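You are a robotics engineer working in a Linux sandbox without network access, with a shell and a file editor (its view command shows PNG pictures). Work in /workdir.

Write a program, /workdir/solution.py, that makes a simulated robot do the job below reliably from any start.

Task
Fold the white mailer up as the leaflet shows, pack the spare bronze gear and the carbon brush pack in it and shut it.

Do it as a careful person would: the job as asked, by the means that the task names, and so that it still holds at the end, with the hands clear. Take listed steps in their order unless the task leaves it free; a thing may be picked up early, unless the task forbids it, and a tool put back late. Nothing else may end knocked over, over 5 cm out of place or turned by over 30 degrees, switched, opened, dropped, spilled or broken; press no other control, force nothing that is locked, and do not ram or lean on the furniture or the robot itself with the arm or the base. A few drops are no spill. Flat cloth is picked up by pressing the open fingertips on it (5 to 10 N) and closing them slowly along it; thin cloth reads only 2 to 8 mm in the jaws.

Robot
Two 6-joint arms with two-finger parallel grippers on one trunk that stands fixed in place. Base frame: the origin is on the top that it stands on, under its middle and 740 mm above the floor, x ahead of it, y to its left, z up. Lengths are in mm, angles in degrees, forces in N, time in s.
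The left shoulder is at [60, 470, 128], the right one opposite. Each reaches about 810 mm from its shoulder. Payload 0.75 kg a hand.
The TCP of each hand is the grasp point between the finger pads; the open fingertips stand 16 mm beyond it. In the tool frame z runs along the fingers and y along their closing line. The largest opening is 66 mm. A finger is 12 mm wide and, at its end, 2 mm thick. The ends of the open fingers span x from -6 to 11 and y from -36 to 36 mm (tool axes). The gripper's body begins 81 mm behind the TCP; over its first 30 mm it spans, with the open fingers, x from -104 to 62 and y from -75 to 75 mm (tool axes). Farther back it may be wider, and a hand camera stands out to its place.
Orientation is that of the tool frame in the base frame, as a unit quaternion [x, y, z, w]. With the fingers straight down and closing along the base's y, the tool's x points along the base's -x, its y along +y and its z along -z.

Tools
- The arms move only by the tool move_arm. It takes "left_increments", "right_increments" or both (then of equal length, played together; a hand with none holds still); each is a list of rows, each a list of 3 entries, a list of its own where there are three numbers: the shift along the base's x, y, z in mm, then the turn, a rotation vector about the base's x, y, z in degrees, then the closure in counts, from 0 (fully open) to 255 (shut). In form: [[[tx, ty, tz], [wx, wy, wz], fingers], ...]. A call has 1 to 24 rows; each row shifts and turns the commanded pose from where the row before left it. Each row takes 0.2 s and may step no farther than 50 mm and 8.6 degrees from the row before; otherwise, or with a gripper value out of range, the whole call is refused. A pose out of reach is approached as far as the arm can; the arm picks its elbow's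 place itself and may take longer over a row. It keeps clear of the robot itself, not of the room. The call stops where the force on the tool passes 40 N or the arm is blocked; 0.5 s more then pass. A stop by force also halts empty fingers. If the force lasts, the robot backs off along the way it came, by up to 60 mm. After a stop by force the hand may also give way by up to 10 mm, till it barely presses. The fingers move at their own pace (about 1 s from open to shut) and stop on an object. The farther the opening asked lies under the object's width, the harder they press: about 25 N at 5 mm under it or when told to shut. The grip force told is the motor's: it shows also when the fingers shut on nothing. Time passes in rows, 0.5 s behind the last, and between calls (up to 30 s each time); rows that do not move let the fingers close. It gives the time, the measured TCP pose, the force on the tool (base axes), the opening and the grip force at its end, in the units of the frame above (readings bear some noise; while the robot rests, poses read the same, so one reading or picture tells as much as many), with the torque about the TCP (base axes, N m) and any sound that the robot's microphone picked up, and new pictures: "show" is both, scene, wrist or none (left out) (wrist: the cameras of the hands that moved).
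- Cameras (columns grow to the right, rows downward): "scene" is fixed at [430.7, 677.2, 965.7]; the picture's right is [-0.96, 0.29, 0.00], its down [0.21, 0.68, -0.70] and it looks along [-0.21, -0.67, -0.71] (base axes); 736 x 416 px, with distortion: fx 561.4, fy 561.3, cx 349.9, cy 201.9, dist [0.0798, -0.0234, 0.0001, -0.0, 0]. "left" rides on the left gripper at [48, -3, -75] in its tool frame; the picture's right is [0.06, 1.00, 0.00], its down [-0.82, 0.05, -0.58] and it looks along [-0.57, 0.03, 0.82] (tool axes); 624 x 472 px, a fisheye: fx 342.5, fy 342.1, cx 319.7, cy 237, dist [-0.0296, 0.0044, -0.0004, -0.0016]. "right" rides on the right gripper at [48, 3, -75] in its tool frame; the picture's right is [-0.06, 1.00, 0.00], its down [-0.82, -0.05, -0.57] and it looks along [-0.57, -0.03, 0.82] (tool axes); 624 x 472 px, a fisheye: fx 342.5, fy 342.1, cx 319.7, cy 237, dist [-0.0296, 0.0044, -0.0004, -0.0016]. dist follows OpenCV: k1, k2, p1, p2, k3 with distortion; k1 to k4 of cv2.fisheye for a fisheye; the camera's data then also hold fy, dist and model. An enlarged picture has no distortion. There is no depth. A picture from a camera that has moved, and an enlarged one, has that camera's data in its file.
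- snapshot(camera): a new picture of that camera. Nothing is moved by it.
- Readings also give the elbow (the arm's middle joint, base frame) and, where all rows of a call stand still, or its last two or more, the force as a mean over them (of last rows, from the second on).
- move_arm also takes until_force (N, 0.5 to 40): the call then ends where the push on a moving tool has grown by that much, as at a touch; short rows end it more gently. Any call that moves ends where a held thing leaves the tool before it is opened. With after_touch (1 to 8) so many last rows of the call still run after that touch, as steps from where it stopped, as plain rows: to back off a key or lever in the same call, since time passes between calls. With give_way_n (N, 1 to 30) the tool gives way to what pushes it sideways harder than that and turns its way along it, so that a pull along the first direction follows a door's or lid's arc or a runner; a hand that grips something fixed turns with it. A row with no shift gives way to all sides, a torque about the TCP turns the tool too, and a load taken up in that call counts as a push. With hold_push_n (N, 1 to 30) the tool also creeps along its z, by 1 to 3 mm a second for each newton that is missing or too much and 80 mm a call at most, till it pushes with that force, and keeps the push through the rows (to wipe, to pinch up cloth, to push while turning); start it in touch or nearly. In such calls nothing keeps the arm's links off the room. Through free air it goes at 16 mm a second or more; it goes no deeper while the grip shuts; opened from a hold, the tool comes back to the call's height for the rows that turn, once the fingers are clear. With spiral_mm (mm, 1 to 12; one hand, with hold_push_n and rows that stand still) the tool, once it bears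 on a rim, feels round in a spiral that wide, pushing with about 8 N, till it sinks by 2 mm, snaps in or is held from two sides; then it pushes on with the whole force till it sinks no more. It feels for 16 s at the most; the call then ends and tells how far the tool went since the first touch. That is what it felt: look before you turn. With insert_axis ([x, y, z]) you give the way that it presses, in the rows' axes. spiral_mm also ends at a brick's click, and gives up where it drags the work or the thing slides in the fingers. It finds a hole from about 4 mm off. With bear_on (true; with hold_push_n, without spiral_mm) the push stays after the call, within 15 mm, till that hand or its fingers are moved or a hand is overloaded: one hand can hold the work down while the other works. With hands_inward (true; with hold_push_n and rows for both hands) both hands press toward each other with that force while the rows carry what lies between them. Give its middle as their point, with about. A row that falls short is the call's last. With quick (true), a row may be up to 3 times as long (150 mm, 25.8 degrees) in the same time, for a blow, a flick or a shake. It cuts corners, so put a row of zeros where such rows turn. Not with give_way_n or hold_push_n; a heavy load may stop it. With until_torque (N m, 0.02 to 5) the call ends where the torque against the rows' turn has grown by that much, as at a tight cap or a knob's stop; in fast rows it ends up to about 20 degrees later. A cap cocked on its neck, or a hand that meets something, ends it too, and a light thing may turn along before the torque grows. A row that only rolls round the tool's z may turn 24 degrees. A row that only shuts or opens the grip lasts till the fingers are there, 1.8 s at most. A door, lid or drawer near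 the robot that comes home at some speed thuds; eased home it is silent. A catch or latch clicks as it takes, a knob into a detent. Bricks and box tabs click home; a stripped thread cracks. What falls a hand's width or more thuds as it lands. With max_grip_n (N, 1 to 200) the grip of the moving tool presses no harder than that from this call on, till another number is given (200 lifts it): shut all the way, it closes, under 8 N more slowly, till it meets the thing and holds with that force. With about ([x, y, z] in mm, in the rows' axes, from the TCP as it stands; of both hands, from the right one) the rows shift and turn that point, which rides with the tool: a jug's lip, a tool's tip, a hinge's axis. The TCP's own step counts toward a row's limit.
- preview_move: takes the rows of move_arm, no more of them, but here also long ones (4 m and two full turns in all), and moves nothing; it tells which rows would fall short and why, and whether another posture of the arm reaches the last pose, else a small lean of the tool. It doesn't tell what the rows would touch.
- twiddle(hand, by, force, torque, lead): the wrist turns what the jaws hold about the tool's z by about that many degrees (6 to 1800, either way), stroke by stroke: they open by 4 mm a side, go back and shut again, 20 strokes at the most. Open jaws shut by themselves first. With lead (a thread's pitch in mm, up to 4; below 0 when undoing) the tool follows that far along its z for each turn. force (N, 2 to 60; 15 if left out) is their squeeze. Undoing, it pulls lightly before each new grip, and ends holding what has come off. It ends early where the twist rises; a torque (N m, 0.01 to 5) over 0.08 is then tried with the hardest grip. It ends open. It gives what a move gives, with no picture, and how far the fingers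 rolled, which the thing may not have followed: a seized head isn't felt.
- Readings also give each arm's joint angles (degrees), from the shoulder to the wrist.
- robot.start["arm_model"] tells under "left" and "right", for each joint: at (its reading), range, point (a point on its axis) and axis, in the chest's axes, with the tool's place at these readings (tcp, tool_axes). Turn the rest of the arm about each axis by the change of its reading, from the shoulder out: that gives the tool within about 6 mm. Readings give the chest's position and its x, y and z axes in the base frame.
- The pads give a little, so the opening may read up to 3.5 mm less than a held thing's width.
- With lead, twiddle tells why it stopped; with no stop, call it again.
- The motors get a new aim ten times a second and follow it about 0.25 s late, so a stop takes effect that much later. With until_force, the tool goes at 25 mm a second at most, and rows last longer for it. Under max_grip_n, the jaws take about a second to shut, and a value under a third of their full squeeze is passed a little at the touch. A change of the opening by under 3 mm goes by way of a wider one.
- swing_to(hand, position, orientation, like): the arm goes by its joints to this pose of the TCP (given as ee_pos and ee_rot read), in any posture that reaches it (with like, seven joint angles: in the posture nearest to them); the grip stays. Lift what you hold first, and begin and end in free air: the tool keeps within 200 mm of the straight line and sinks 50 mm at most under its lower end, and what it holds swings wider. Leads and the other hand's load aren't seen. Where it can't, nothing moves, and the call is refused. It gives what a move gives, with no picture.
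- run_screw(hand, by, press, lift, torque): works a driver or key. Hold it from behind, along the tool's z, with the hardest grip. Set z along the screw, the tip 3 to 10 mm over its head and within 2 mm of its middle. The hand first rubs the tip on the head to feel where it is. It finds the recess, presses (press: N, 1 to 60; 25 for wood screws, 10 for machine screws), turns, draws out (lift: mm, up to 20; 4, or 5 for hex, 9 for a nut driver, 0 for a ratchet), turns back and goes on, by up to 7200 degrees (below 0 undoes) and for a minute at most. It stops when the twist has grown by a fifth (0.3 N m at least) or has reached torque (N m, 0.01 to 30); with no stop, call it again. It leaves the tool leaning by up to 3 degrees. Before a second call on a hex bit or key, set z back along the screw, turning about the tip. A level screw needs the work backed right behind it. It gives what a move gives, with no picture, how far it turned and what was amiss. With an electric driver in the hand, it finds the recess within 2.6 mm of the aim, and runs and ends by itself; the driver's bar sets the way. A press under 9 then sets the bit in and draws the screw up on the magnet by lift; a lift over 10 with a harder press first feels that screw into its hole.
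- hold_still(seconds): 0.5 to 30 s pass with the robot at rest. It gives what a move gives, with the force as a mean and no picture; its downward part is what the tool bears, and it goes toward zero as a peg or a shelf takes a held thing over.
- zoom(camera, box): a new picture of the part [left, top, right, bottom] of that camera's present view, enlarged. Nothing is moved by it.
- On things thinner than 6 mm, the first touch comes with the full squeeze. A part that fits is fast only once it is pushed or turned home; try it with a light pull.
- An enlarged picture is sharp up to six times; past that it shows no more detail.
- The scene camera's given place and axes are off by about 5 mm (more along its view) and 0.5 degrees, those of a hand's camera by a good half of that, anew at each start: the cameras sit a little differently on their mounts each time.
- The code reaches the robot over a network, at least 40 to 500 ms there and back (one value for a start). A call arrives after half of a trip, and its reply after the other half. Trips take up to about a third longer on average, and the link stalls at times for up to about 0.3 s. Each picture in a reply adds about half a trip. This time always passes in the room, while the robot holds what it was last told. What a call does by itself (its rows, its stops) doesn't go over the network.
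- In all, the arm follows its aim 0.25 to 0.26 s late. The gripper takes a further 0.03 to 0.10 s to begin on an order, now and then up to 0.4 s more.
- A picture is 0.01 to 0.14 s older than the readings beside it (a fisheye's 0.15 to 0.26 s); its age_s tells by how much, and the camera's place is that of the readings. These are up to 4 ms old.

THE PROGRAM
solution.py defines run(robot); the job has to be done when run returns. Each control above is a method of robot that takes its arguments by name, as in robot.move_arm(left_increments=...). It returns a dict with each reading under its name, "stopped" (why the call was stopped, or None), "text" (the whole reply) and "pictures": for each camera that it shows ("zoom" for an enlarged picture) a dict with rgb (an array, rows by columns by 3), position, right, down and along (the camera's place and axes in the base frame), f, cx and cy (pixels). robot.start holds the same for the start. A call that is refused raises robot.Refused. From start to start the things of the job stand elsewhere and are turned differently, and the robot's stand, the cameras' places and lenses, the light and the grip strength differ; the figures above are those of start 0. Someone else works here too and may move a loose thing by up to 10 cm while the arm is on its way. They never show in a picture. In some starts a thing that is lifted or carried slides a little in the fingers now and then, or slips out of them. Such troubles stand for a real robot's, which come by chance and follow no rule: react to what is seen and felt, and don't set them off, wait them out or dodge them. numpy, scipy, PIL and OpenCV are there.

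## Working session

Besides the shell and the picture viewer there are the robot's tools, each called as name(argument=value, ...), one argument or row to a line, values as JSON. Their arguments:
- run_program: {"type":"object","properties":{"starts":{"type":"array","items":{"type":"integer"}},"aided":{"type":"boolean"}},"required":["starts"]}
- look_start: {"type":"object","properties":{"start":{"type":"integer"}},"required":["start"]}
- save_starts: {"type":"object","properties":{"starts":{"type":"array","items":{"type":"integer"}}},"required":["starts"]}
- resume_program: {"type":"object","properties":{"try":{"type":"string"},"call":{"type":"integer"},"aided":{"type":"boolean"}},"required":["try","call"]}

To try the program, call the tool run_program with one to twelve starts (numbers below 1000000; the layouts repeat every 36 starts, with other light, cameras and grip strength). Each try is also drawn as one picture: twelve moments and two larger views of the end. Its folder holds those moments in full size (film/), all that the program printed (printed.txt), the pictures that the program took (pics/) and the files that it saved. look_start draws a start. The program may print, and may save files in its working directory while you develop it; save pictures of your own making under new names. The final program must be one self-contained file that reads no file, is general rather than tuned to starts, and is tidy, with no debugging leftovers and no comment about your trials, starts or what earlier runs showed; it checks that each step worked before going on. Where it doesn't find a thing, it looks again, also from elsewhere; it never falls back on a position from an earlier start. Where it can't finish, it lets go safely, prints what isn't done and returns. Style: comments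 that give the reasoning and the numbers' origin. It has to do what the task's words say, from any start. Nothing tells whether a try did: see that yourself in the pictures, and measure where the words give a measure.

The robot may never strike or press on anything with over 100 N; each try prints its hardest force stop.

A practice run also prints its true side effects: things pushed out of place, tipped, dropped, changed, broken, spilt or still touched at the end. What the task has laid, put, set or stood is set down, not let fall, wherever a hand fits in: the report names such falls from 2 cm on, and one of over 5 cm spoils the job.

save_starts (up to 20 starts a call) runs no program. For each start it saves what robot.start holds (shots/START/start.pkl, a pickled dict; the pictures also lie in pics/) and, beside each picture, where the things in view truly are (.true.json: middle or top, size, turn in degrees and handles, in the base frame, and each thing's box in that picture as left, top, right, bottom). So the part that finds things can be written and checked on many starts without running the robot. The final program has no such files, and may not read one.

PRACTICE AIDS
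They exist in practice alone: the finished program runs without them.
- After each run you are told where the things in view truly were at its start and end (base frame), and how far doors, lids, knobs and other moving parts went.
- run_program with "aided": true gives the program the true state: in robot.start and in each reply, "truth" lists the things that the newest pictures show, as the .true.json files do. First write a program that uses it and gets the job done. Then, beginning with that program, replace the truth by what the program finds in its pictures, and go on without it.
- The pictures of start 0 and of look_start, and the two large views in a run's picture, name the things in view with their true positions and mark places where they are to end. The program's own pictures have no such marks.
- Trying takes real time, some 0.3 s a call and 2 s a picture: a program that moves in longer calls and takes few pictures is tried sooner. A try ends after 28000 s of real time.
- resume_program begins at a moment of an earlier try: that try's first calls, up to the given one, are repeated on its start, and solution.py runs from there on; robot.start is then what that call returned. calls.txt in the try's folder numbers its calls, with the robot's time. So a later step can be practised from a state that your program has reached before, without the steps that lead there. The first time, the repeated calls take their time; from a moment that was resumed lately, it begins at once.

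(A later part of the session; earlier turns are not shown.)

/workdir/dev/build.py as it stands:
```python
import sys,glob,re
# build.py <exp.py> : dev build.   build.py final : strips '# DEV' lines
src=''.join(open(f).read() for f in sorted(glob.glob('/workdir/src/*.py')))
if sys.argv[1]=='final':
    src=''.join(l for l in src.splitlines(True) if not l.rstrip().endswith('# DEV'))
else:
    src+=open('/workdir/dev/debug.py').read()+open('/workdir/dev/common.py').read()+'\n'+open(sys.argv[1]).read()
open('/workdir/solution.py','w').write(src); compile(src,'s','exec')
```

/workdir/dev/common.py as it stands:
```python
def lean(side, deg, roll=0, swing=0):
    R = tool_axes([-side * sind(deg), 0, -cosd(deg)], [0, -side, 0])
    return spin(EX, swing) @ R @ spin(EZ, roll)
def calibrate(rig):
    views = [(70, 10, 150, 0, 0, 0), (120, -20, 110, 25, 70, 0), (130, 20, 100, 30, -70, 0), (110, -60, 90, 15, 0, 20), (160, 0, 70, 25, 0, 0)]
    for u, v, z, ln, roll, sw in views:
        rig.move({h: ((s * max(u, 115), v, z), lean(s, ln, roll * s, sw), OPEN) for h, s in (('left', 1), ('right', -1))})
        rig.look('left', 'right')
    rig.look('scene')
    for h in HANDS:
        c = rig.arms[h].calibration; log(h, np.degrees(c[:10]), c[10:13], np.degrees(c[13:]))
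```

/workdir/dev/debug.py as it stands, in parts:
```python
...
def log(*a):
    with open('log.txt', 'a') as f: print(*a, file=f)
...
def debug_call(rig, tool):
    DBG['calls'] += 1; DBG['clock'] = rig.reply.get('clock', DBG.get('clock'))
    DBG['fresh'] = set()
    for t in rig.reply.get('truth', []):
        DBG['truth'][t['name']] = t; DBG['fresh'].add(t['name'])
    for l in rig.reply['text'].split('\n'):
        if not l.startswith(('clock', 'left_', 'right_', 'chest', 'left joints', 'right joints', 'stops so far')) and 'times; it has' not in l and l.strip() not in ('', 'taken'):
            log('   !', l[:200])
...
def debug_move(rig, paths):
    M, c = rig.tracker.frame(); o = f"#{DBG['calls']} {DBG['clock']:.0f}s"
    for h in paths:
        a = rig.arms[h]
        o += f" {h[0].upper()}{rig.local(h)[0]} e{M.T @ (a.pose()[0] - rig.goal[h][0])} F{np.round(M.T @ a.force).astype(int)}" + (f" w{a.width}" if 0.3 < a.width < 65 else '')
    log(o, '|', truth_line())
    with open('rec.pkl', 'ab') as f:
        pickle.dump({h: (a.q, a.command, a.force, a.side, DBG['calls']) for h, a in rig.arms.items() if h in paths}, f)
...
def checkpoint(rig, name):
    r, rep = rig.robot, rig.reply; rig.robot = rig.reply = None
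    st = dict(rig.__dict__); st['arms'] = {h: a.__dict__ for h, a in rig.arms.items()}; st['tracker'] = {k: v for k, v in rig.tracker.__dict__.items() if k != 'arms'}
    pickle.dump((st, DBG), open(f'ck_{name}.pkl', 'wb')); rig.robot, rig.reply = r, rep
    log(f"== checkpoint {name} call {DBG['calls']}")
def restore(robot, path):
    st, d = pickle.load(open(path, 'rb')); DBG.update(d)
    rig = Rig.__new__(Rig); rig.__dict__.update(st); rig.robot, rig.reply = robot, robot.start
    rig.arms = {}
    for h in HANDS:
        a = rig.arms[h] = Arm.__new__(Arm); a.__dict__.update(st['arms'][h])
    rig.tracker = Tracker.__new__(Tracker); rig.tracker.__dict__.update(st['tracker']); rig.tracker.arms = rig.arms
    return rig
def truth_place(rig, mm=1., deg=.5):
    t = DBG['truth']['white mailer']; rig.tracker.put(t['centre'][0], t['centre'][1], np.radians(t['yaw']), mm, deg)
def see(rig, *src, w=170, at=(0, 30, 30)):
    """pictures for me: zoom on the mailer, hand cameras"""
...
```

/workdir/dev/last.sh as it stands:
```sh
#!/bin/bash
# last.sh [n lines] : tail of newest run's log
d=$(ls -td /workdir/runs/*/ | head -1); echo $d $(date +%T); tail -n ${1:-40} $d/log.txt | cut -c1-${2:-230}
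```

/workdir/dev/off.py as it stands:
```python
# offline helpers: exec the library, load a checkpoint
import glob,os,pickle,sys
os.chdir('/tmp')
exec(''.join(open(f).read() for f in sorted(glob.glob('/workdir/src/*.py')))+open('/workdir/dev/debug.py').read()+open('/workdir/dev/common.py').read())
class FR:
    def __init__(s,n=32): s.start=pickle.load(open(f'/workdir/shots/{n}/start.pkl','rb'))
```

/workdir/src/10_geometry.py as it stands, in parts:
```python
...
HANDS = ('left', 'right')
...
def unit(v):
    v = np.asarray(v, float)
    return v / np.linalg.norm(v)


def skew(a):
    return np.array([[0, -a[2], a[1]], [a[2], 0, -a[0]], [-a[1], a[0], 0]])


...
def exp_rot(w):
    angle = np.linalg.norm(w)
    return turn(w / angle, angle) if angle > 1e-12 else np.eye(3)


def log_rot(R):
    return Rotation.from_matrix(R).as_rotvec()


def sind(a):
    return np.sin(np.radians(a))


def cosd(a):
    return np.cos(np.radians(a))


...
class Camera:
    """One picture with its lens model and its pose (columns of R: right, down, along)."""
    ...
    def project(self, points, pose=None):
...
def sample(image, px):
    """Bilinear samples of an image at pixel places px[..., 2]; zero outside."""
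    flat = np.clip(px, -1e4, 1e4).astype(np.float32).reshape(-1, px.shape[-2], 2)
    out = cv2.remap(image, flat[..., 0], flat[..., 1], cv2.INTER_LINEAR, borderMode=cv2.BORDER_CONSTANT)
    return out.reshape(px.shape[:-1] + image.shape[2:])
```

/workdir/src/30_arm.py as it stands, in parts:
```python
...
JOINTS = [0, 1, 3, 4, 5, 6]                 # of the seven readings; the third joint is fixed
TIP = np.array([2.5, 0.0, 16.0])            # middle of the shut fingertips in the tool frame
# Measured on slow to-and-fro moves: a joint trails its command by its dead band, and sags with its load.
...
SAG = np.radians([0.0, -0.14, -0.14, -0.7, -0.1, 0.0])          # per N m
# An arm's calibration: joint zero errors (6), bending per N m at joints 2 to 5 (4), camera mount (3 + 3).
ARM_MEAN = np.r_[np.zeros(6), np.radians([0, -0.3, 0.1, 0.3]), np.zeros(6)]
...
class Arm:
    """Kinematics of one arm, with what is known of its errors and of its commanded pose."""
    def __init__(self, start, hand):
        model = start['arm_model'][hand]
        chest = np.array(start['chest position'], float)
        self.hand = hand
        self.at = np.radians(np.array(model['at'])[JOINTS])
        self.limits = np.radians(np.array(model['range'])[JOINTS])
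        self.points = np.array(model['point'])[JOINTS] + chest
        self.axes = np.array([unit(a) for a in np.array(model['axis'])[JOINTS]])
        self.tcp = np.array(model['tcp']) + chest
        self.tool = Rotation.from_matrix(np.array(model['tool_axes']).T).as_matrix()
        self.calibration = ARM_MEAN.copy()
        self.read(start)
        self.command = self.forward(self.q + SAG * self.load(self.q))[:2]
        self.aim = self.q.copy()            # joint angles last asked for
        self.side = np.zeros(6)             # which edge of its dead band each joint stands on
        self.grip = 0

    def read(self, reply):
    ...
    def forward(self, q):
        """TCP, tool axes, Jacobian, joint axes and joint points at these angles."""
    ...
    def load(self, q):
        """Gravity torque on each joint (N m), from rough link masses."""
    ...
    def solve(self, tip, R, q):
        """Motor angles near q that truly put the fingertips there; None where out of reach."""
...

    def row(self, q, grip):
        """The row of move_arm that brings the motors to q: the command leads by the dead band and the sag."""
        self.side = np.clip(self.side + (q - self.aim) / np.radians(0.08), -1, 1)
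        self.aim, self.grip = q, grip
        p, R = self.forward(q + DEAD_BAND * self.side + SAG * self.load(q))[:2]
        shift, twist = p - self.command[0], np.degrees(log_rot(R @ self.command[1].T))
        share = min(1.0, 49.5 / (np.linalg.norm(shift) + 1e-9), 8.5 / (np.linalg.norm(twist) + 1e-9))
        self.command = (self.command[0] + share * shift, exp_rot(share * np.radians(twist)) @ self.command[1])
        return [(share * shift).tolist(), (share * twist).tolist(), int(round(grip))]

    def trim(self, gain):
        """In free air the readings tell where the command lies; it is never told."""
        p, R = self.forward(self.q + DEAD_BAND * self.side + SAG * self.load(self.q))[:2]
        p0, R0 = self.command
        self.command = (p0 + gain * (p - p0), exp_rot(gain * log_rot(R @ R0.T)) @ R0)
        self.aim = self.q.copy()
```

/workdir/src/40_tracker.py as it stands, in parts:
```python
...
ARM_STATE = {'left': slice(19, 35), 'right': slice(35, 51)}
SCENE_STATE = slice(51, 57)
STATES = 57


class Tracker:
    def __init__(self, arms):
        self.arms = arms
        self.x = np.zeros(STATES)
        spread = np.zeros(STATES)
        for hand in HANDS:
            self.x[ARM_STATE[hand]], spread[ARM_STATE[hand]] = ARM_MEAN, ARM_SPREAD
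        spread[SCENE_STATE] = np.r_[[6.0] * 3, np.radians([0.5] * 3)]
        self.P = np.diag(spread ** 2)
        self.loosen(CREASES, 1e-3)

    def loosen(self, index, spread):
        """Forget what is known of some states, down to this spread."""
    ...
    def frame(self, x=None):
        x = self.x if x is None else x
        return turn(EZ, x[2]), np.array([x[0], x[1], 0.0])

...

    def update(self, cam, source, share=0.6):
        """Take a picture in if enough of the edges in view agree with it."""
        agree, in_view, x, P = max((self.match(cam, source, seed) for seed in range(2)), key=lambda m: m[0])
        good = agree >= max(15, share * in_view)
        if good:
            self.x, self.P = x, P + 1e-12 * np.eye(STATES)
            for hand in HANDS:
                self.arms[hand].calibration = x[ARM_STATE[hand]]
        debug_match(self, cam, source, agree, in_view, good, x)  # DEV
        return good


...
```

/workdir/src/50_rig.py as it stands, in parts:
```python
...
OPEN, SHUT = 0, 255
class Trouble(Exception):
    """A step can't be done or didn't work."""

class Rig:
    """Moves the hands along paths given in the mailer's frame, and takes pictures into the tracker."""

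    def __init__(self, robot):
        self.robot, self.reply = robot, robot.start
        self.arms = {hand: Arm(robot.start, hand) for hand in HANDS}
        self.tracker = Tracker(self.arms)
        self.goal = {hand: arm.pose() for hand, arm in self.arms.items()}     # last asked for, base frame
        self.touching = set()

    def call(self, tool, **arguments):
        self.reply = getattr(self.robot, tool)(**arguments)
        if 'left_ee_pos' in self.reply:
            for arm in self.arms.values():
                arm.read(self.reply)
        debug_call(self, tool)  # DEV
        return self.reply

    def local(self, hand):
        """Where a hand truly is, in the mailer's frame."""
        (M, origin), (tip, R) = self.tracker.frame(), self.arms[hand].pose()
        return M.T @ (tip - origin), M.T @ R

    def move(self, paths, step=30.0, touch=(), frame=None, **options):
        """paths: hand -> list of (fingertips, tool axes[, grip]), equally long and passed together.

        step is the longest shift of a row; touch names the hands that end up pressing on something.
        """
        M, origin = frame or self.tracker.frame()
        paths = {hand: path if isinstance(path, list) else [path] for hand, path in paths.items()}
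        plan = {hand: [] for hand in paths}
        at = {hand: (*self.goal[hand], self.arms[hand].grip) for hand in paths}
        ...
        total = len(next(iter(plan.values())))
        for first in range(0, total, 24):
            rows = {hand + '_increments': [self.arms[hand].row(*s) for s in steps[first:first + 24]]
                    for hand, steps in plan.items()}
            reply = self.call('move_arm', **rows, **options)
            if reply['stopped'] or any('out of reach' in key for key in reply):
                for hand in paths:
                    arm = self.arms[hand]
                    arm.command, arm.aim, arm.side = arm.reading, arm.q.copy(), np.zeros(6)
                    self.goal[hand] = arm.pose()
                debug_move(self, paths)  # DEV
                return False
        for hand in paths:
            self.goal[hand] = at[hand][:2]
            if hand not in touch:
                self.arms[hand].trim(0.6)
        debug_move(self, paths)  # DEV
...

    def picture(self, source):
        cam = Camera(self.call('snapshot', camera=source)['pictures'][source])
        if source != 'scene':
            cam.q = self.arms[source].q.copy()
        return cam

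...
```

View /tmp/a.png

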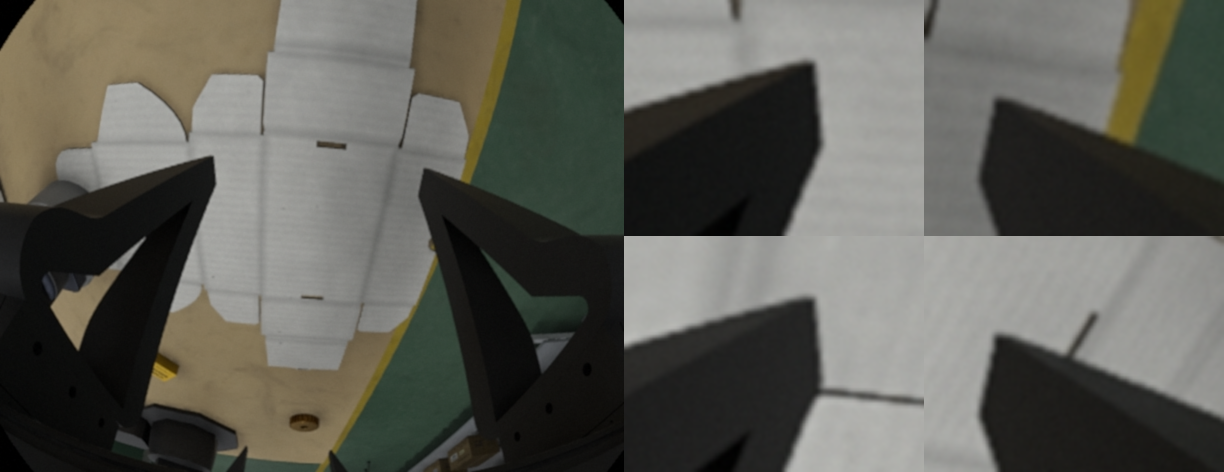

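```bash
cd /workdir; cat > /tmp/t.py <<'E'
exec(open('/workdir/dev/off.py').read())
from scipy.optimize import minimize
np.set_printoptions(precision=2)
cams=[]
for n in range(36):
    S=FR(n).start
    for h in HANDS:
        c=Camera(S['pictures'][h]); R=Rotation.from_quat(S[h+'_ee_rot']).as_matrix(); p=np.array(S[h+'_ee_pos'])
        c.p,c.R=R.T@(c.p-p),R.T@c.R; c.w=S[h+'_width']
        c.g=np.log(cv2.GaussianBlur(c.rgb.max(2).astype(np.float32),(0,0),.8)+15); cams.append(c)
print(cams[0].p,cams[1].p,cams[5].p,[c.w for c in cams[:8]])
def rim(g):
    # corner chain: top back, top tip, bottom tip, bottom back
    P=np.array([[g[0]+g[1],33+g[2]+12,16-30],[g[0],33+g[2],16],[g[0],33+g[5],16],[g[3],33+g[5],16],[g[3],33+g[5],16],[g[3]+g[4],33+g[5]+2.6,16-30]])
    t=np.linspace(.12,.88,8)[:,None]; A=[];B=[]
    for s in (1,-1):
        for i in (0,2,4):
            a,b=P[i]*[1,s,1],P[i+1]*[1,s,1]
            A.append(a+t*(b-a)); B.append(np.tile(s*unit(b-a),(len(t),1)))
    return np.vstack(A),np.vstack(B)
def score(c,A,B,shifts,half):
    px=c.project(A); d=c.project(A+.1*B)-px; n=d[:,::-1]*[1,-1]; n/=np.linalg.norm(n,axis=1,keepdims=True)
    q=c.project(A[None]-shifts[:,None])
    return np.clip(sample(c.g,q-half*n)-sample(c.g,q+half*n),-.3,.8).mean(1)
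grid=np.stack(np.meshgrid(*[np.arange(-8,9.)]*3),-1).reshape(-1,3)
g=np.array([8,10,1,-3,-10,0.])
def fit(c,g):
    A,B=rim(g); s=np.zeros(3)
    for k,half in ((1,3),(.25,1.5),(.08,1)):
        sh=s+k*(grid if k==1 else grid[(abs(grid)<=4).all(1)]); v=score(c,A,B,sh,half); s=sh[v.argmax()]
    return s,v.max()
for it in range(4):
    r=[fit(c,g) for c in cams]; s=np.array([x[0] for x in r]); v=np.array([x[1] for x in r])
    print(g,'mean',s.mean(0),'sd',s.std(0),'score',v.min(),v.mean())
    s0=s-s.mean(0)*[1,0,0]
    f=lambda g:-np.mean([score(c,*rim(g),x[None],1.5 if it<2 else 1)[0] for c,x in zip(cams[::3],s0[::3])])
    g=minimize(f,g,method='Powell',options=dict(xtol=.05,ftol=1e-3)).x
print(s[::2].mean(0),s[1::2].mean(0),abs(s).max(0))
E
python3 /tmp/t.py
```

```text
[ 48.78  -3.28 -75.67] [ 47.83   2.26 -75.94] [ 48.2    2.52 -76.16] [65.9, 65.9, 66.1, 66.1, 66.1, 66.1, 66.1, 66.1]
[  8.  10.   1.  -3. -10.   0.] mean [-1.78  0.19  0.74] sd [2.4  1.75 2.94] score 0.27712077 0.36885002
[  8.72   6.49   2.11  -0.64 -10.13  -0.18] mean [-0.1   0.19  0.87] sd [2.39 1.74 3.01] score 0.37619805 0.5071922
[  8.83   6.46   2.26  -0.64 -10.13  -0.18] mean [-0.03  0.18  0.97] sd [2.4  1.74 2.97] score 0.37786412 0.50886893
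[  8.85   6.44   2.28  -0.63 -10.13  -0.17] mean [0.   0.18 0.92] sd [2.4  1.74 2.97] score 0.377677 0.5088477
[-0.1  -0.17  0.41] [0.1  0.54 1.44] [6.58 4.08 6.83]
```

```bash
cd /workdir; python3 - <<'E'
s=open('src/40_tracker.py').read()
s=s.replace('''    def update(self, cam, source, share=0.6):''','''    def see_fingers(self, cam, hand):
        """The open fingers' outline shows how the camera truly sits on the hand."""
        p, R = self.arms[hand].forward(cam.q)[:2]
        pose = R.T @ (cam.p - p), R.T @ cam.R
        light = np.log(cv2.GaussianBlur(cam.rgb.max(2).astype(np.float32), (0, 0), .8) + 15)
        across = (cam.project(RIM + .1 * RIM_WAY, pose) - cam.project(RIM, pose))[:, ::-1] * [1, -1]
        across /= np.linalg.norm(across, axis=1, keepdims=True)
        shift = np.zeros(3)
        for count, mm, half in ((9, 1.0, 3.0), (4, .25, 1.5), (4, .08, 1.0)):
            tries = shift + mm * (np.indices([2 * count + 1] * 3).reshape(3, -1).T - count)
            px = cam.project(RIM - tries[:, None], pose)
            score = np.clip(sample(light, px - half * across) - sample(light, px + half * across), -.3, .8).mean(1)
            shift = tries[score.argmax()]
        if score.max() < 0.25:
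            return False
        H = np.zeros((3, STATES))
        H[:, ARM_STATE[hand].stop - 6:ARM_STATE[hand].stop] = np.c_[np.eye(3), -skew(TIP - pose[0])]
        gain = self.P @ H.T @ np.linalg.inv(H @ self.P @ H.T + 0.3 ** 2 * np.eye(3))
        self.accept(self.x + gain @ (shift - H @ self.x), self.P - gain @ H @ self.P)
        log(hand, 'fingers', shift, score.max())  # DEV
        return True

    def accept(self, x, P):
        self.x, self.P = x, (P + P.T) / 2 + 1e-12 * np.eye(STATES)
        for hand in HANDS:
            self.arms[hand].calibration = x[ARM_STATE[hand]]

    def update(self, cam, source, share=0.6):''')
s=s.replace('''            self.x, self.P = x, P + 1e-12 * np.eye(STATES)
            for hand in HANDS:
                self.arms[hand].calibration = x[ARM_STATE[hand]]
        debug''','''            self.accept(x, P)
        debug''')
s=s.replace('''STATES = 57
''','''STATES = 57


def finger_rim():
    """Points and directions along three edges of each open finger, as its own camera sees them (tool frame)."""
    edges = np.array([[(15.3, 47.3, -14.9), (8.85, 35.3, 15.1)], [(8.85, 32.8, 15.1), (-.6, 32.8, 15.1)],
                      [(-.6, 32.8, 15.1), (-10.7, 35.4, -14.9)]])
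    t = np.linspace(.12, .88, 8)[:, None]
    points = [(a + t * (b - a)) * [1, s, 1] for s in (1, -1) for a, b in edges]
    ways = [np.tile(s * unit(b - a) * [1, s, 1], (len(t), 1)) for s in (1, -1) for a, b in edges]
    return np.vstack(points), np.vstack(ways)


RIM, RIM_WAY = finger_rim()
''')
open('src/40_tracker.py','w').write(s)
s=open('dev/common.py').read()
s=s.replace('''def calibrate(rig):
''','''def calibrate(rig):
    for h in HANDS:
        cam = Camera(rig.robot.start['pictures'][h]); cam.q = rig.arms[h].q.copy(); rig.tracker.see_fingers(cam, h)
''')
open('dev/common.py','w').write(s)
E
cat > /tmp/t.py <<'E'
exec(open('/workdir/dev/off.py').read())
np.set_printoptions(precision=2)
rig=restore(FR(),'/workdir/runs/010_start32/ck_a60.pkl')
f=open('/workdir/runs/011_start32/rec.pkl','rb'); a=rig.arms['right']
K=np.array([43,265,227,10,37,10.])
while True:
    try: r=pickle.load(f)['right']
    except EOFError: break
    q,(p,R),F,side,n=r; qc=q.copy()
    for i in range(8):
        p0,R0,J=a.forward(qc)[:3]; qc+=np.linalg.solve(J,np.r_[p-p0,log_rot(R@R0.T)])
    d=qc-q-SAG*a.load(q); p0,R0,J=a.forward(q)[:3]
    Jt=(J[:3]+np.cross(J[3:].T,R0@TIP).T)*1e-3
    if n in(34,35,39,40): print(n,np.degrees(d),side,F,np.degrees(Jt.T@-F/K))
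print(rig.local('left')[0])
for h in HANDS:
    c=Camera(FR().start['pictures'][h]); c.q=Arm(FR().start,h).q; print(rig.arms[h].calibration[10:13]); rig.tracker.see_fingers(c,h); print(rig.arms[h].calibration[10:13])
print(rig.local('left')[0])
E
python3 /tmp/t.py; cat /tmp/log.txt | tail -2; head -30 runs/008_start32/log.txt | cut -c1-200
```

```text
34 [ 0.12  0.64 -0.47 -0.02 -0.06  0.03] [ 1.  1. -1.  1. -1. -1.] [-3.8 -6.7  3.1] [ 0.12  0.02 -0.59  2.68 -1.35  0.06]
35 [ 1.21  0.58 -0.93  0.44 -0.45  0.76] [ 1.  1. -1. -1. -1.  1.] [-11.7 -31.9   6.4] [ 3.05 -0.38 -2.87 15.08 -5.08  0.35]
39 [-0.27  0.63 -0.24 -0.21  0.21  0.  ] [-1.  1. -1. -1.  1.  1.] [-5.2 -6.   0.4] [-0.59 -0.15 -0.78  2.9  -2.    0.07]
40 [ 0.02 -0.63 -0.34 -0.27  0.21  0.19] [ 1. -1. -1. -1.  1.  1.] [ 1.4  0.7 -7.8] [ 0.45 -0.58 -0.44  2.41  0.23  0.05]
[45.41 -3.14  7.48]
[-1.74  1.04 -1.23]
[ 0.28  0.51 -5.09]
[-4.84  0.46  1.66]
[-3.55  0.34 -0.47]
[45.03 -3.33  4.32]
left fingers [ 1.5   0.42 -5.26] 0.39467624
right fingers [-3.    0.5  -0.59] 0.5361672
#1 4s L[114.2   9.5 147.5] e[-0.8 -0.5 -2.5] F[-12  -4   3] R[-113.4    9.3  150.4] e[ 1.6 -0.7  0.4] F[-10   5  -2] | M(247,25,2) y93 t0
   ! taken
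#2 match left 347/351 ok (248.3,25.7) y91.6 sd[4.2 3.9]  | M(247,25,2) y93 t0
   ! taken
#3 match right 337/345 ok (249.4,26.4) y92.1 sd[3.4 3.2]  | M(247,25,2) y93 t0
#4 8s L[120.2 -20.  107.3] e[ 0.2  0.  -2.7] F[-1 -1  5] R[-120.7  -19.9  108. ] e[-0.7  0.1 -2. ] F[ 1 -1  4] | M(247,25,2) y93 t0
   ! taken
#5 match left 306/332 ok (250.5,24.8) y92.0 sd[3.3 2.8]  | M(247,25,2) y93 t0
   ! taken
#6 match right 309/337 ok (252.5,26.0) y92.5 sd[2.9 2.5]  | M(247,25,2) y93 t0
#7 14s L[130.7  19.4 101.4] e[ 0.7 -0.6  1.4] F[-9 -7 -1] R[-130.5   20.7   99.2] e[-0.5  0.7 -0.8] F[ 9 -8 -1] | M(247,25,2) y93 t0
   ! taken
#8 match left 261/261 ok (252.6,25.1) y92.7 sd[2.7 2.3]  | M(247,25,2) y93 t0
   ! taken
#9 match right 257/259 ok (250.8,25.5) y92.5 sd[2.1 2.2]  | M(247,25,2) y93 t0
#10 18s L[115.8 -59.   89.9] e[ 0.8  1.  -0.1] F[ 7  9 -1] R[-116.6  -61.5   91.7] e[-1.6 -1.5  1.7] F[-9  9 -2] | M(247,25,2) y93 t0
   ! taken
#11 match left 318/341 ok (251.1,25.3) y92.5 sd[1.8 1.8]  | M(247,25,2) y93 t0
   ! taken
#12 match right 305/331 ok (251.8,25.4) y92.6 sd[1.1 1.4]  | M(247,25,2) y93 t0
#13 20s L[160.8  -0.4  71.1] e[ 0.8 -0.4  1.1] F[-7 -7 -1] R[-159.3    0.5   70.8] e[0.7 0.5 0.8] F[ 8 -8 -2] | M(247,25,2) y93 t0
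   ! taken
#14 match left 338/342 ok (252.1,24.9) y92.5 sd[1.1 1.4]  | M(247,25,2) y93 t0
   ! taken
#15 match right 323/340 ok (252.2,25.2) y92.5 sd[1.  1.3]  | M(247,25,2) y93 t0
   ! taken
#16 match scene 316/337 ok (252.2,25.0) y92.5 sd[1.  1.3]  | M(247,25,2) y93 t0
left [ 0.   0.1  0.3 -0.3 -0.5  2.   0.  -0.3  0.2  0.4] [-1.7  1.  -1.2] [-0.   0.1 -0. ]
right [-0.8 -0.4  1.3  1.6 -1.  -0.3  0.  -0.3  0.   0.3] [-4.8  0.4  1.7] [-0.2 -0.1 -0. ]
== checkpoint cal call 16
```

```bash
cd /workdir
python3 - <<'E'
s=open('src/30_arm.py').read()
s=s.replace('''        p0, R0 = self.command
        self.command = (p0 + gain''','''        p0, R0 = self.command
        if self.trimmed > 2 and np.linalg.norm(p - p0) > 5:
            return                          # it has met something
        self.trimmed += 1
        self.command = (p0 + gain''')
s=s.replace("        self.grip = 0\n","        self.grip = self.trimmed = 0\n")
open('src/30_arm.py','w').write(s)
s=open('src/50_rig.py').read()
s=s.replace("arm.command, arm.aim, arm.side = arm.reading, arm.q.copy(), np.zeros(6)","arm.command, arm.aim, arm.side, arm.trimmed = arm.reading, arm.q.copy(), np.zeros(6), 0")
open('src/50_rig.py','w').write(s)
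s=open('dev/debug.py').read()
s=s.replace("l.strip() not in ('', 'taken')","l.strip() not in ('', 'taken') and not l.startswith('taken')")
open('dev/debug.py','w').write(s)
E
cat > dev/e4.py <<'E'
@guarded
def run(robot):
    rig = Rig(robot); truth_place(rig, 8, 2); calibrate(rig); checkpoint(rig, 'cal')
    for ln, roll in ((0, 0), (45, 0), (45, 90)):
        L = lean(1, ln, -roll); R = lean(-1, ln, roll)
        def go(du, dv, z, step, touch=HANDS): rig.move({'left': ((235 + du, dv, z), L, SHUT), 'right': ((-235 - du, dv, z), R, SHUT)}, step=step, touch=touch)
        go(0, 0, 25, 30, ()); go(0, 0, 6, 6, ())
        for d in ((0, 0, -3), (0, 0, -9), (0, 0, -15), (5, 0, -15), (-5, 0, -15), (0, 8, -15), (0, -8, -15), (0, 0, -9)): go(*d, 6)
        go(0, 0, 25, 20, ())
E
python3 dev/build.py dev/e4.py
```

```text
(no output)
```

run_program(
  starts=[32],
  aided=true,
)

```text
start 32: the program ran to its end; ended at 66 s after 49 calls; force stops 21, the hardest at 66 N; side effects: none; picture: runs/012_start32/film.png
truly, at the start (base frame, mm): white mailer middle [247.0, 25.0, 2.0], turned 93.0 degrees; spare bronze gear middle [277.0, -340.0, 8.0], turned -72.0 degrees; white mailer inside top [243.0, 25.0, 3.0], turned 93.0 degrees; carbon brush pack middle [60.0, -215.0, 9.0], turned 138.0 degrees; white mailer front wall middle [325.0, 29.0, 2.0], turned to 0.0 degrees (shut 90.0, open 0.0); white mailer left front ear middle [329.0, -72.0, 2.0], turned to -0.0 degrees (shut 90.0, open 0.0); white mailer left outer wall middle [253.0, -87.0, 2.0], turned to -0.0 degrees (shut 90.0, open 0.0); white mailer left wall top middle [254.0, -119.0, 2.0], turned to -0.0 degrees (shut 90.0, open 0.0); white mailer back wall middle [169.0, 22.0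, 2.0], turned to -0.0 degrees (shut 90.0, open 0.0); white mailer left back ear middle [176.0, -79.0, 2.0], turned to 0.0 degrees (shut 90.0, open 0.0); white mailer left inner wall middle [256.0, -151.0, 2.0], turned to -0.0 degrees (shut 90.0, open 0.0); white mailer right front ear middle [319.0, 130.0, 2.0], turned to -0.0 degrees (shut 90.0, open 0.0); white mailer right outer wall middle [242.0, 138.0, 2.0], turned to -0.0 degrees (shut 90.0, open 0.0); white mailer right back ear middle [166.0, 123.0, 2.0], turned to 0.0 degrees (shut 90.0, open 0.0); white mailer right wall top middle [240.0, 170.0, 2.0], turned to -0.0 degrees (shut 90.0, open 0.0); white mailer lid middle [93.0, 18.0, 2.0], turned to -0.0 degrees (shut 90.0, open 0.0)
truly, at the end (base frame, mm): white mailer middle [247.0, 25.0, 2.0], turned 93.0 degrees; spare bronze gear middle [288.0, -331.0, 8.0], turned -74.0 degrees; white mailer inside top [243.0, 25.0, 3.0], turned 93.0 degrees; carbon brush pack middle [60.0, -215.0, 9.0], turned 138.0 degrees; white mailer left inner wall middle [256.0, -151.0, 2.0], turned to -0.0 degrees (shut 90.0, open 0.0); white mailer right inner wall middle [239.0, 201.0, 2.0], turned to -0.0 degrees (shut 90.0, open 0.0); white mailer left wall top middle [254.0, -119.0, 2.0], turned to -0.0 degrees (shut 90.0, open 0.0); white mailer right wall top middle [240.0, 170.0, 2.0], turned to -0.0 degrees (shut 90.0, open 0.0); white mailer left outer wall middle [253.0, -87.0, 2.0], turned to -0.0 degrees (shut 90.0, open 0.0); white mailer right outer wall middle [242.0, 138.0, 2.0], turned to -0.0 degrees (shut 90.0, open 0.0); white mailer left front ear middle [329.0, -72.0, 2.0], turned to -0.0 degrees (shut 90.0, open 0.0); white mailer right front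 ear middle [319.0, 130.0, 2.0], turned to -0.0 degrees (shut 90.0, open 0.0); white mailer left back ear middle [176.0, -79.0, 2.0], turned to 0.0 degrees (shut 90.0, open 0.0); white mailer right back ear middle [166.0, 123.0, 2.0], turned to 0.0 degrees (shut 90.0, open 0.0); white mailer left lid wing middle [97.0, -75.0, 2.0], turned to 0.0 degrees (shut 90.0, open 0.0); white mailer right lid wing middle [89.0, 111.0, 2.0], turned to 0.0 degrees (shut 90.0, open 0.0)
truly, parts that move: white mailer front wall turns from 90 (shut) to 0 (open) degrees: 0 at the start, 0 to 0 on the way, 0 at the end; white mailer left front ear turns from 90 (shut) to 0 (open) degrees: -0 at the start, -0 to -0 on the way, -0 at the end; white mailer left outer wall turns from 90 (shut) to 0 (open) degrees: -0 at the start, -0 to -0 on the way, -0 at the end; white mailer left wall top turns from 90 (shut) to 0 (open) degrees: -0 at the start, -0 to -0 on the way, -0 at the end; white mailer back wall turns from 90 (shut) to 0 (open) degrees: -0 at the start, -0 to -0 on the way, -0 at the end; white mailer left back ear turns from 90 (shut) to 0 (open) degrees: 0 at the start, 0 to 0 on the way, 0 at the end; white mailer left inner wall turns from 90 (shut) to 0 (open) degrees: -0 at the start, -0 to -0 on the way, -0 at the end; white mailer right front ear turns from 90 (shut) to 0 (open) degrees: -0 at the start, -0 to -0 on the way, -0 at the end
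```

```bash
cd /workdir; dev/last.sh 37 | cut -d'|' -f1
```

```text
/workdir/runs/012_start32/ 08:50:18
#28 37s L[234.1   2.1  24.9] e[-0.9  2.1 -0.1] F[-2 -1  4] R[-234.    -1.1   25.2] e[ 1.  -1.1  0.2] F[ 1 -1  5] 
#29 38s L[235.8  -0.    5.6] e[ 0.8 -0.  -0.4] F[-1 -3  5] R[-235.7   -0.1    5.8] e[-0.7 -0.1 -0.2] F[0 0 5] 
   ! stopped in row 2 (left hand): the force on the tool passed its limit at 40 N (the readings are from after the stop); the commanded pose is now the measured one
#30 40s L[235.9  -1.8   2.1] e[0. 0. 0.] F[-1  1  2] R[-235.6   -0.4    1.7] e[0. 0. 0.] F[ 0  1 -2] 
   ! stopped in row 2 (left hand): the force on the tool passed its limit at 55 N (the readings are from after the stop); the commanded pose is now the measured one
#31 41s L[235.9  -2.3   2. ] e[0. 0. 0.] F[ 3 -1  4] w0.6 R[-234.4   -2.1    1.7] e[0. 0. 0.] F[ 3 -1 -4] 
   ! stopped in row 3 (left hand): the force on the tool passed its limit at 66 N (the readings are from after the stop); the commanded pose is now the measured one
#32 42s L[235.7  -3.7   2.1] e[0. 0. 0.] F[3 3 6] w2.6 R[-234.4   -2.2    1.7] e[0. 0. 0.] F[ 0  1 -2] 
   ! stopped in row 3 (left hand): the force on the tool passed its limit at 46 N (the readings are from after the stop); the commanded pose is now the measured one
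#33 43s L[236.3  -3.3   2.4] e[0. 0. 0.] F[0 0 2] R[-234.5   -2.1    1.7] e[0. 0. 0.] F[-1  0 -2] 
   ! stopped in row 3 (left hand): the force on the tool passed its limit at 57 N (the readings are from after the stop); the commanded pose is now the measured one
#34 44s L[236.   -4.9   2.1] e[0. 0. 0.] F[11  4 15] w2.9 R[-233.8   -3.     1.5] e[0. 0. 0.] F[ 2 -1 -3] 
   ! stopped in row 4 (left hand): the force on the tool passed its limit at 52 N (the readings are from after the stop); the commanded pose is now the measured one
#35 46s L[236.1  -6.5   2.6] e[0. 0. 0.] F[-1  0  2] R[-233.9   -3.     1.6] e[0. 0. 0.] F[0 1 0] 
   ! stopped in row 3 (left hand): the force on the tool passed its limit at 52 N (the readings are from after the stop); the commanded pose is now the measured one
#36 47s L[235.9  -7.4   2.4] e[0. 0. 0.] F[0 2 2] w1.6 R[-233.3   -4.2    1.7] e[0. 0. 0.] F[ 1 -2 -1] 
   ! stopped in row 3 (left hand): the force on the tool passed its limit at 54 N (the readings are from after the stop); the commanded pose is now the measured one
#37 48s L[236.1  -9.7   2.5] e[0. 0. 0.] F[-1  1  2] R[-233.6   -3.8    1.6] e[0. 0. 0.] F[ 0  2 -1] 
#38 50s L[233.4  -0.7  27.6] e[-1.6 -0.7  2.6] F[ 0  1 -8] R[-233.7   -3.8   28.7] e[ 1.3 -3.8  3.7] F[-2 -2 -8] 
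#39 53s L[234.2  -1.5  25.2] e[-0.8 -1.5  0.2] F[ 0 -2  3] R[-233.1   -1.6   25.6] e[ 1.9 -1.6  0.6] F[0 2 3] 
#40 55s L[236.2   2.8   5.3] e[ 1.2  2.8 -0.7] F[ 0 -3  5] R[-236.8    1.3    6.2] e[-1.8  1.3  0.2] F[ 1 -2  4] 
#41 56s L[234.4   0.8  -1.2] e[-0.6  0.8  1.8] F[ 9  4 18] R[-233.7   -4.3    4.5] e[ 1.3 -4.3  7.5] F[-6 11 30] 
   ! stopped in row 1 (right hand): the force on the tool passed its limit at 42 N (the readings are from after the stop); the commanded pose is now the measured one
#42 57s L[234.5   0.9  -1.3] e[0. 0. 0.] F[0 1 0] R[-232.4   -6.5    5.4] e[0. 0. 0.] F[ 0 -1  1] 
   ! stopped in row 3 (left hand): the force on the tool passed its limit at 52 N (the readings are from after the stop); the commanded pose is now the measured one
#43 58s L[234.2   0.9  -1.1] e[0. 0. 0.] F[1 0 1] R[-231.9   -7.3    5.8] e[0. 0. 0.] F[1 2 1] 
   ! stopped in row 4 (left hand): the force on the tool passed its limit at 41 N (the readings are from after the stop); the commanded pose is now the measured one
#44 59s L[234.3   1.1  -1.3] e[0. 0. 0.] F[2 0 2] R[-231.8   -8.     7.3] e[0. 0. 0.] F[-1  1  1] 
   ! stopped in row 3 (left hand): the force on the tool passed its limit at 61 N (the readings are from after the stop); the commanded pose is now the measured one
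#45 60s L[233.8   0.8  -1. ] e[0. 0. 0.] F[-1  1  3] R[-228.9  -11.3    7. ] e[0. 0. 0.] F[ 4 -4 -2] 
   ! stopped in row 5 (left hand): the force on the tool passed its limit at 60 N (the readings are from after the stop); the commanded pose is now the measured one
#46 62s L[234.1   0.8  -1.2] e[0. 0. 0.] F[0 4 3] R[-229.2  -10.8    7.7] e[0. 0. 0.] F[0 1 1] 
   ! stopped in row 3 (left hand): the force on the tool passed its limit at 50 N (the readings are from after the stop); the commanded pose is now the measured one
#47 63s L[233.8   0.9  -1.3] e[0. 0. 0.] F[3 4 5] R[-226.9  -15.7    8.2] e[0. 0. 0.] F[ 3 -6  1] 
   ! stopped in row 5 (left hand): the force on the tool passed its limit at 52 N (the readings are from after the stop); the commanded pose is now the measured one
#48 65s L[233.8   0.8  -1.2] e[0. 0. 0.] F[1 1 4] R[-226.9  -10.2    6.4] e[0. 0. 0.] F[ 1 -1  1] 
#49 66s L[235.1  -3.2  26.4] e[ 0.1 -3.2  1.4] F[ 0  1 -8] R[-234.1   -2.2   29.1] e[ 0.9 -2.2  4.1] F[ 4 -5 -8] 
```

```bash
cd /workdir
grep -A40 "checkpoint cal" runs/012_start32/log.txt | grep -v "! stopped" | cut -d'|' -f1 | head -13; grep -E "^(left|right)" runs/012_start32/log.txt | cut -c1-150
```

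```text
== checkpoint cal call 16
#17 22s L[234.3   0.1  23.5] e[-0.7  0.1 -1.5] F[4 3 1] R[-233.6   -0.4   25.8] e[ 1.4 -0.4  0.8] F[-4  3  1] 
#18 23s L[235.6   0.8   6. ] e[0.6 0.8 0. ] F[-1  0  4] R[-236.9    2.     4.5] e[-1.9  2.  -1.5] F[1 0 5] 
#19 24s L[235.5   0.5  -1.8] e[0.5 0.5 1.2] F[ 1  1 18] R[-234.8    0.    -2.5] e[0.2 0.  0.5] F[-1  2 13] 
#20 26s L[235.7   0.2  -1.7] e[0. 0. 0.] F[2 1 0] R[-234.8    0.    -2.5] e[0. 0. 0.] F[ 2 -2  3] 
#21 27s L[235.4  -0.   -1.8] e[0. 0. 0.] F[-3 -3  4] R[-234.7   -0.    -2.5] e[0. 0. 0.] F[0 1 2] 
#22 28s L[235.4  -0.1  -1.7] e[0. 0. 0.] F[3 1 1] R[-235.7    0.6   -2.2] e[0. 0. 0.] F[-5  3  1] 
#23 30s L[235.3  -0.2  -2. ] e[0. 0. 0.] F[-3 -2  4] R[-235.2    0.2   -2.5] e[0. 0. 0.] F[ 4 -3  5] 
#24 31s L[235.3  -0.2  -2. ] e[0. 0. 0.] F[3 3 2] R[-236.2    1.1   -2.4] e[0. 0. 0.] F[-5  4  1] 
#25 32s L[235.   -1.7  -1.8] e[0. 0. 0.] F[-3 -4  2] w2.2 R[-233.3   -3.    -2.3] e[0. 0. 0.] F[ 5 -4  3] 
#26 33s L[235.   -0.5  -1.8] e[ 0.  -0.5  7.2] F[10  7 31] R[-233.2   -2.9   -2.3] e[ 1.8 -2.9  6.7] F[-1 -1 18] 
#27 34s L[233.2  -1.3  28.8] e[-1.8 -1.3  3.8] F[-1 -2 -8] R[-232.3   -1.9   29.8] e[ 2.7 -1.9  4.8] F[ 1 -1 -8] 
#28 37s L[234.1   2.1  24.9] e[-0.9  2.1 -0.1] F[-2 -1  4] R[-234.    -1.1   25.2] e[ 1.  -1.1  0.2] F[ 1 -1  5] 
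left fingers [ 1.5  0.4 -5.3] 0.39467624
right fingers [-3.   0.5 -0.6] 0.5361672
left [ 0.2  0.5  0.6 -0.3 -1.2  1.9 -0.  -0.3 -0.2  0.2] [ 0.4  0.7 -5.2] [ 0.1  0.2 -0. ]
right [-0.5  0.5  0.8  1.6 -1.2 -0.1 -0.  -0.3 -0.1  0.2] [-3.5  0.3 -0.5] [-0.2  0.  -0. ]
```

```bash
cd /workdir; cat > /tmp/t.py <<'E'
exec(open('/workdir/dev/off.py').read())
np.set_printoptions(precision=2)
rig=restore(FR(),'/workdir/runs/012_start32/ck_cal.pkl')
f=open('/workdir/runs/012_start32/rec.pkl','rb')
while True:
    try: rr=pickle.load(f)
    except EOFError: break
    for h,r in rr.items():
        a=rig.arms[h]
        q,(p,R),F,side,n=r; qc=q.copy()
        if n not in (18,19,26,27,40,41): continue
        for i in range(8):
            p0,R0,J=a.forward(qc)[:3]; qc+=np.linalg.solve(J,np.r_[p-p0,log_rot(R@R0.T)])
        d=qc-q-SAG*a.load(q); p0,R0,J=a.forward(q)[:3]
        Jt=(J[:3]+np.cross(J[3:].T,R0@TIP).T)*1e-3
        print(n,h[0],np.degrees(d),side.round(0),F,Jt.T@-F)
E
python3 /tmp/t.py
```

```text
18 l [-0.04  0.74  0.36 -0.19 -0.21 -0.22] [-0.  1.  1. -1. -1. -1.] [ 0.4 -0.8  4.3] [-0.06  1.27  1.28 -0.03  0.16  0.  ]
18 r [-0.16  0.67  0.29 -0.01 -0.23 -0.3 ] [-0.  1.  1. -1. -1. -1.] [0.2 1.1 5.2] [-0.17  1.82  1.57 -0.05  0.18  0.  ]
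19 l [-0.21  0.96  0.38 -0.12 -0.48 -0.11] [-1.  1.  1. -1. -1. -1.] [-1.   0.9 18.1] [-0.04  4.74  3.18 -0.01 -0.39 -0.  ]
19 r [-0.05  0.92  0.2  -0.15  0.11  0.08] [-1.  1.  1.  1. -1. -1.] [-2.3 -1.2 13. ] [-0.35  3.97  1.9  -0.14 -0.55 -0.01]
26 l [ 0.35  2.03  0.59 -0.31 -1.32 -0.66] [ 1.  1.  1. -1. -1. -1.] [-7.2  9.4 31.2] [ 0.21  6.98  1.47  0.13 -2.66 -0.02]
26 r [ 0.39  1.79  0.47 -0.03 -0.15 -0.44] [ 1.  1.  1. -0. -1. -1.] [ 0.7 -0.7 17.6] [ 0.33  5.82  3.89  0.24 -0.04  0.  ]
27 l [ 0.24 -0.52 -0.25 -0.27  0.03 -0.12] [ 1. -1. -1. -1.  1. -1.] [ 1.7 -0.7 -8.3] [ 0.22 -2.11 -1.27  0.14  0.39  0.  ]
27 r [ 0.21 -0.33 -0.46 -0.06  0.47  0.03] [ 1. -1. -1. -0.  1. -1.] [ 0.8  1.4 -8.4] [-0.08 -2.63 -1.43 -0.07  0.35  0.  ]
40 l [ 0.19  0.75  0.29  0.33 -0.22 -0.5 ] [ 1.  1.  1.  1. -1. -1.] [3.3 0.6 5.3] [ 0.8   1.58  2.2  -0.71 -0.17 -0.01]
40 r [-0.23  0.92  0.27  0.36 -0.02 -0.35] [-1.  1.  1.  1. -1. -1.] [1.5 0.6 4. ] [ 0.28  1.38  1.5  -0.47 -0.26 -0.01]
41 l [-0.03  1.27 -0.1   0.23 -0.19 -0.48] [ 1.  1.  0.  1. -1. -1.] [-4.1  8.7 17.7] [ 0.71  3.38  0.3  -0.08 -1.68 -0.02]
41 r [-0.02  1.94 -0.01 -0.34 -0.13 -1.7 ] [-1.  1. -0.  1. -0. -1.] [-11.   -6.9  30. ] [-1.55  7.51  0.92 -0.45 -4.47 -0.04]
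```

```bash
cd /workdir
python3 - <<'E'
s=open('src/30_arm.py').read()
s=s.replace("TIP = np.array([2.5, 0.0, 16.0])            # middle of the shut fingertips in the tool frame","TIP = np.array([2.5, 0.0, 14.5])            # middle of the fingertips in the tool frame, pads pressed in")
s=s.replace("# An arm's calibration:","STIFFNESS = np.array([43, 265, 227, 45, 100, 20])               # N m per radian\n# An arm's calibration:")
s=s.replace('''    def row(self, q, grip):''','''    def give(self, q, force):
        """How far the joints must be sent beyond q for the fingertips to push with that force."""
        _, R, J = self.forward(q)[:3]
        return (J[:3] + np.cross(J[3:].T, R @ TIP).T).T @ force * 1e-3 / STIFFNESS

    def row(self, q, grip):''')
open('src/30_arm.py','w').write(s)
s=open('src/50_rig.py').read()
a=s.index("class Rig:"); 
s=s[:a]+'''class Aim:
    """A point of a hand's path: fingertips' middle, tool axes, closure (None: as before), push (N)."""

    def __init__(self, tip, R, grip=None, force=(0, 0, 0)):
        self.tip, self.R, self.grip, self.force = np.array(tip, float), R, grip, np.array(force, float)

    def moved(self, M, origin):
        return Aim(origin + M @ self.tip, M @ self.R, self.grip, M @ self.force)

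    def toward(self, other, t):
        return Aim(self.tip + t * (other.tip - self.tip), exp_rot(t * log_rot(other.R @ self.R.T)) @ self.R,
                   other.grip, self.force + t * (other.force - self.force))


'''+s[a:]
a=s.index("    def move("); b=s.index("    def picture(")
s=s[:a]+'''    def move(self, step=30.0, touch=(), frame=None, options=None, **paths):
        """left, right: an Aim or a list of them, passed together. step is the longest shift of a row.

        touch names the hands that may end up pressing on something without having been told to push.
        """
        M, origin = frame or self.tracker.frame()
        paths = {hand: path if isinstance(path, list) else [path] for hand, path in paths.items()}
        plan, at = {hand: [] for hand in paths}, {hand: self.goal[hand] for hand in paths}
        count = max(map(len, paths.values()))
        for i in range(count):
            ends, rows = {}, 1.0
            for hand, path in paths.items():
                end = ends[hand] = path[min(i, len(path) - 1)].moved(M, origin)
                end.grip = at[hand].grip if end.grip is None else end.grip
                rows = max(rows, np.linalg.norm(end.tip - at[hand].tip) / step,
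                           np.linalg.norm(end.force - at[hand].force) / 4,
                           np.degrees(np.linalg.norm(log_rot(end.R @ at[hand].R.T))) / min(7.0, 0.7 * step))
            rows = int(np.ceil(rows - 1e-6))
            shares = list(np.arange(1, rows + 1) / rows)
            if i == count - 1 and step > 12 and rows > 1:
                shares[-1:] = [1 - 0.3 / rows, 1.0]                 # ease out, or the joints overshoot
            for hand in paths:
                plan[hand] += [at[hand].toward(ends[hand], t) for t in shares]
            at = ends
        for hand, steps in plan.items():
            arm = self.arms[hand]
            q = arm.aim
            for i, aim in enumerate(steps):
                q = arm.solve(aim.tip, aim.R, q)
                if q is None:
                    raise Trouble(f'the {hand} hand cannot reach {np.round(aim.tip)}')
                steps[i] = (q + arm.give(q, aim.force), aim.grip)
        for first in range(0, len(next(iter(plan.values()))), 24):
            rows = {hand + '_increments': [self.arms[hand].row(*s) for s in steps[first:first + 24]]
                    for hand, steps in plan.items()}
            reply = self.call('move_arm', **rows, **(options or {}))
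            if reply['stopped'] or any('out of reach' in key for key in reply):
                for hand in paths:
                    arm = self.arms[hand]
                    arm.command, arm.aim, arm.side, arm.trimmed = arm.reading, arm.q.copy(), np.zeros(6), 0
                    self.goal[hand] = Aim(*arm.pose(), arm.grip)
                debug_move(self, paths)  # DEV
                return False
        for hand in paths:
            self.goal[hand] = at[hand]
            if hand not in touch and not at[hand].force.any():
                self.arms[hand].trim(0.6)
        debug_move(self, paths)  # DEV
        return True

'''+s[b:]
s=s.replace("self.goal = {hand: arm.pose() for hand, arm in self.arms.items()}     # last asked for, base frame\n        self.touching = set()\n","self.goal = {hand: Aim(*arm.pose(), OPEN) for hand, arm in self.arms.items()}     # base frame\n")
open('src/50_rig.py','w').write(s)
s=open('dev/debug.py').read()
s=s.replace("rig.goal[h][0]","rig.goal[h].tip")
s=s.replace("st['tracker'] = {k","st['goal'] = {h: (g.tip, g.R, g.grip, g.force) for h, g in rig.goal.items()}; st['tracker'] = {k")
s=s.replace("    rig.arms = {}\n","    rig.goal = {h: Aim(*(g if len(g) > 2 else (*g, 0))) for h, g in st['goal'].items()}\n    rig.arms = {}\n")
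open('dev/debug.py','w').write(s)
s=open('dev/common.py').read()
s=s.replace("rig.move({h: ((s * max(u, 115), v, z), lean(s, ln, roll * s, sw), OPEN) for h, s in (('left', 1), ('right', -1))})","rig.move(**{h: Aim((s * max(u, 115), v, z), lean(s, ln, roll * s, sw), OPEN) for h, s in (('left', 1), ('right', -1))})")
open('dev/common.py','w').write(s)
E
cat > dev/e5.py <<'E'
@guarded
def run(robot):
    rig = restore(robot, '/workdir/runs/012_start32/ck_cal.pkl')
    L = lean(1, 5); R = lean(-1, 55, 90)
    def low(u, z, f=(0, 0, 0)): return Aim(np.array([u, 25, z]) + 33 * R[:, 1], R, OPEN, f)
    rig.move(left=Aim((40, 0, 20), L, SHUT), right=low(-208, 20))
    rig.move(left=Aim((40, 0, 6), L), right=low(-208, 5), step=6)
    rig.move(left=Aim((40, 0, 3), L, force=(0, 0, -9)), right=low(-207, 0, (0, 0, -2)), step=3)
    z = rig.local('right')[0][2] - 33 * R[2, 1]; log('z', z)
    rig.move(right=[low(-203, z + .3), low(-203, z + .3, (4, 0, 0))], step=2); see(rig, 'right')
    def arc(a0, a1, r0, r1, f, n=5):
        return [low(-148.1 - r * cosd(a), z + r * sind(a), (f * cosd(a), 0, -f * sind(a))) for a, r in zip(np.linspace(a0, a1, n + 1)[1:], np.linspace(r0, r1, n + 1)[1:])]
    rig.move(right=arc(0, 12, 55, 55, 4), step=4); see(rig, 'right')
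    rig.move(right=arc(12, 35, 55, 55, 3), step=6); see(rig, 'right')
    rig.move(right=low(-215, 35)); see(rig, 'right')
    checkpoint(rig, 'a')
    for a in (60, 90, 120, 150):
        rig.move(right=[low(-215, 8), low(-195, 8)], step=15)
        rig.move(right=arc(10, a, 45, 40, 0, 10), step=12, touch=HANDS); see(rig)
        rig.move(right=arc(a, 10, 42, 50, 0, 10) + [low(-215, 15)], step=20); see(rig, 'right')
    rig.call('hold_still', seconds=10); see(rig, 'right')
    checkpoint(rig, 'b')
E
python3 dev/build.py dev/e5.py
```

```text
(no output)
```

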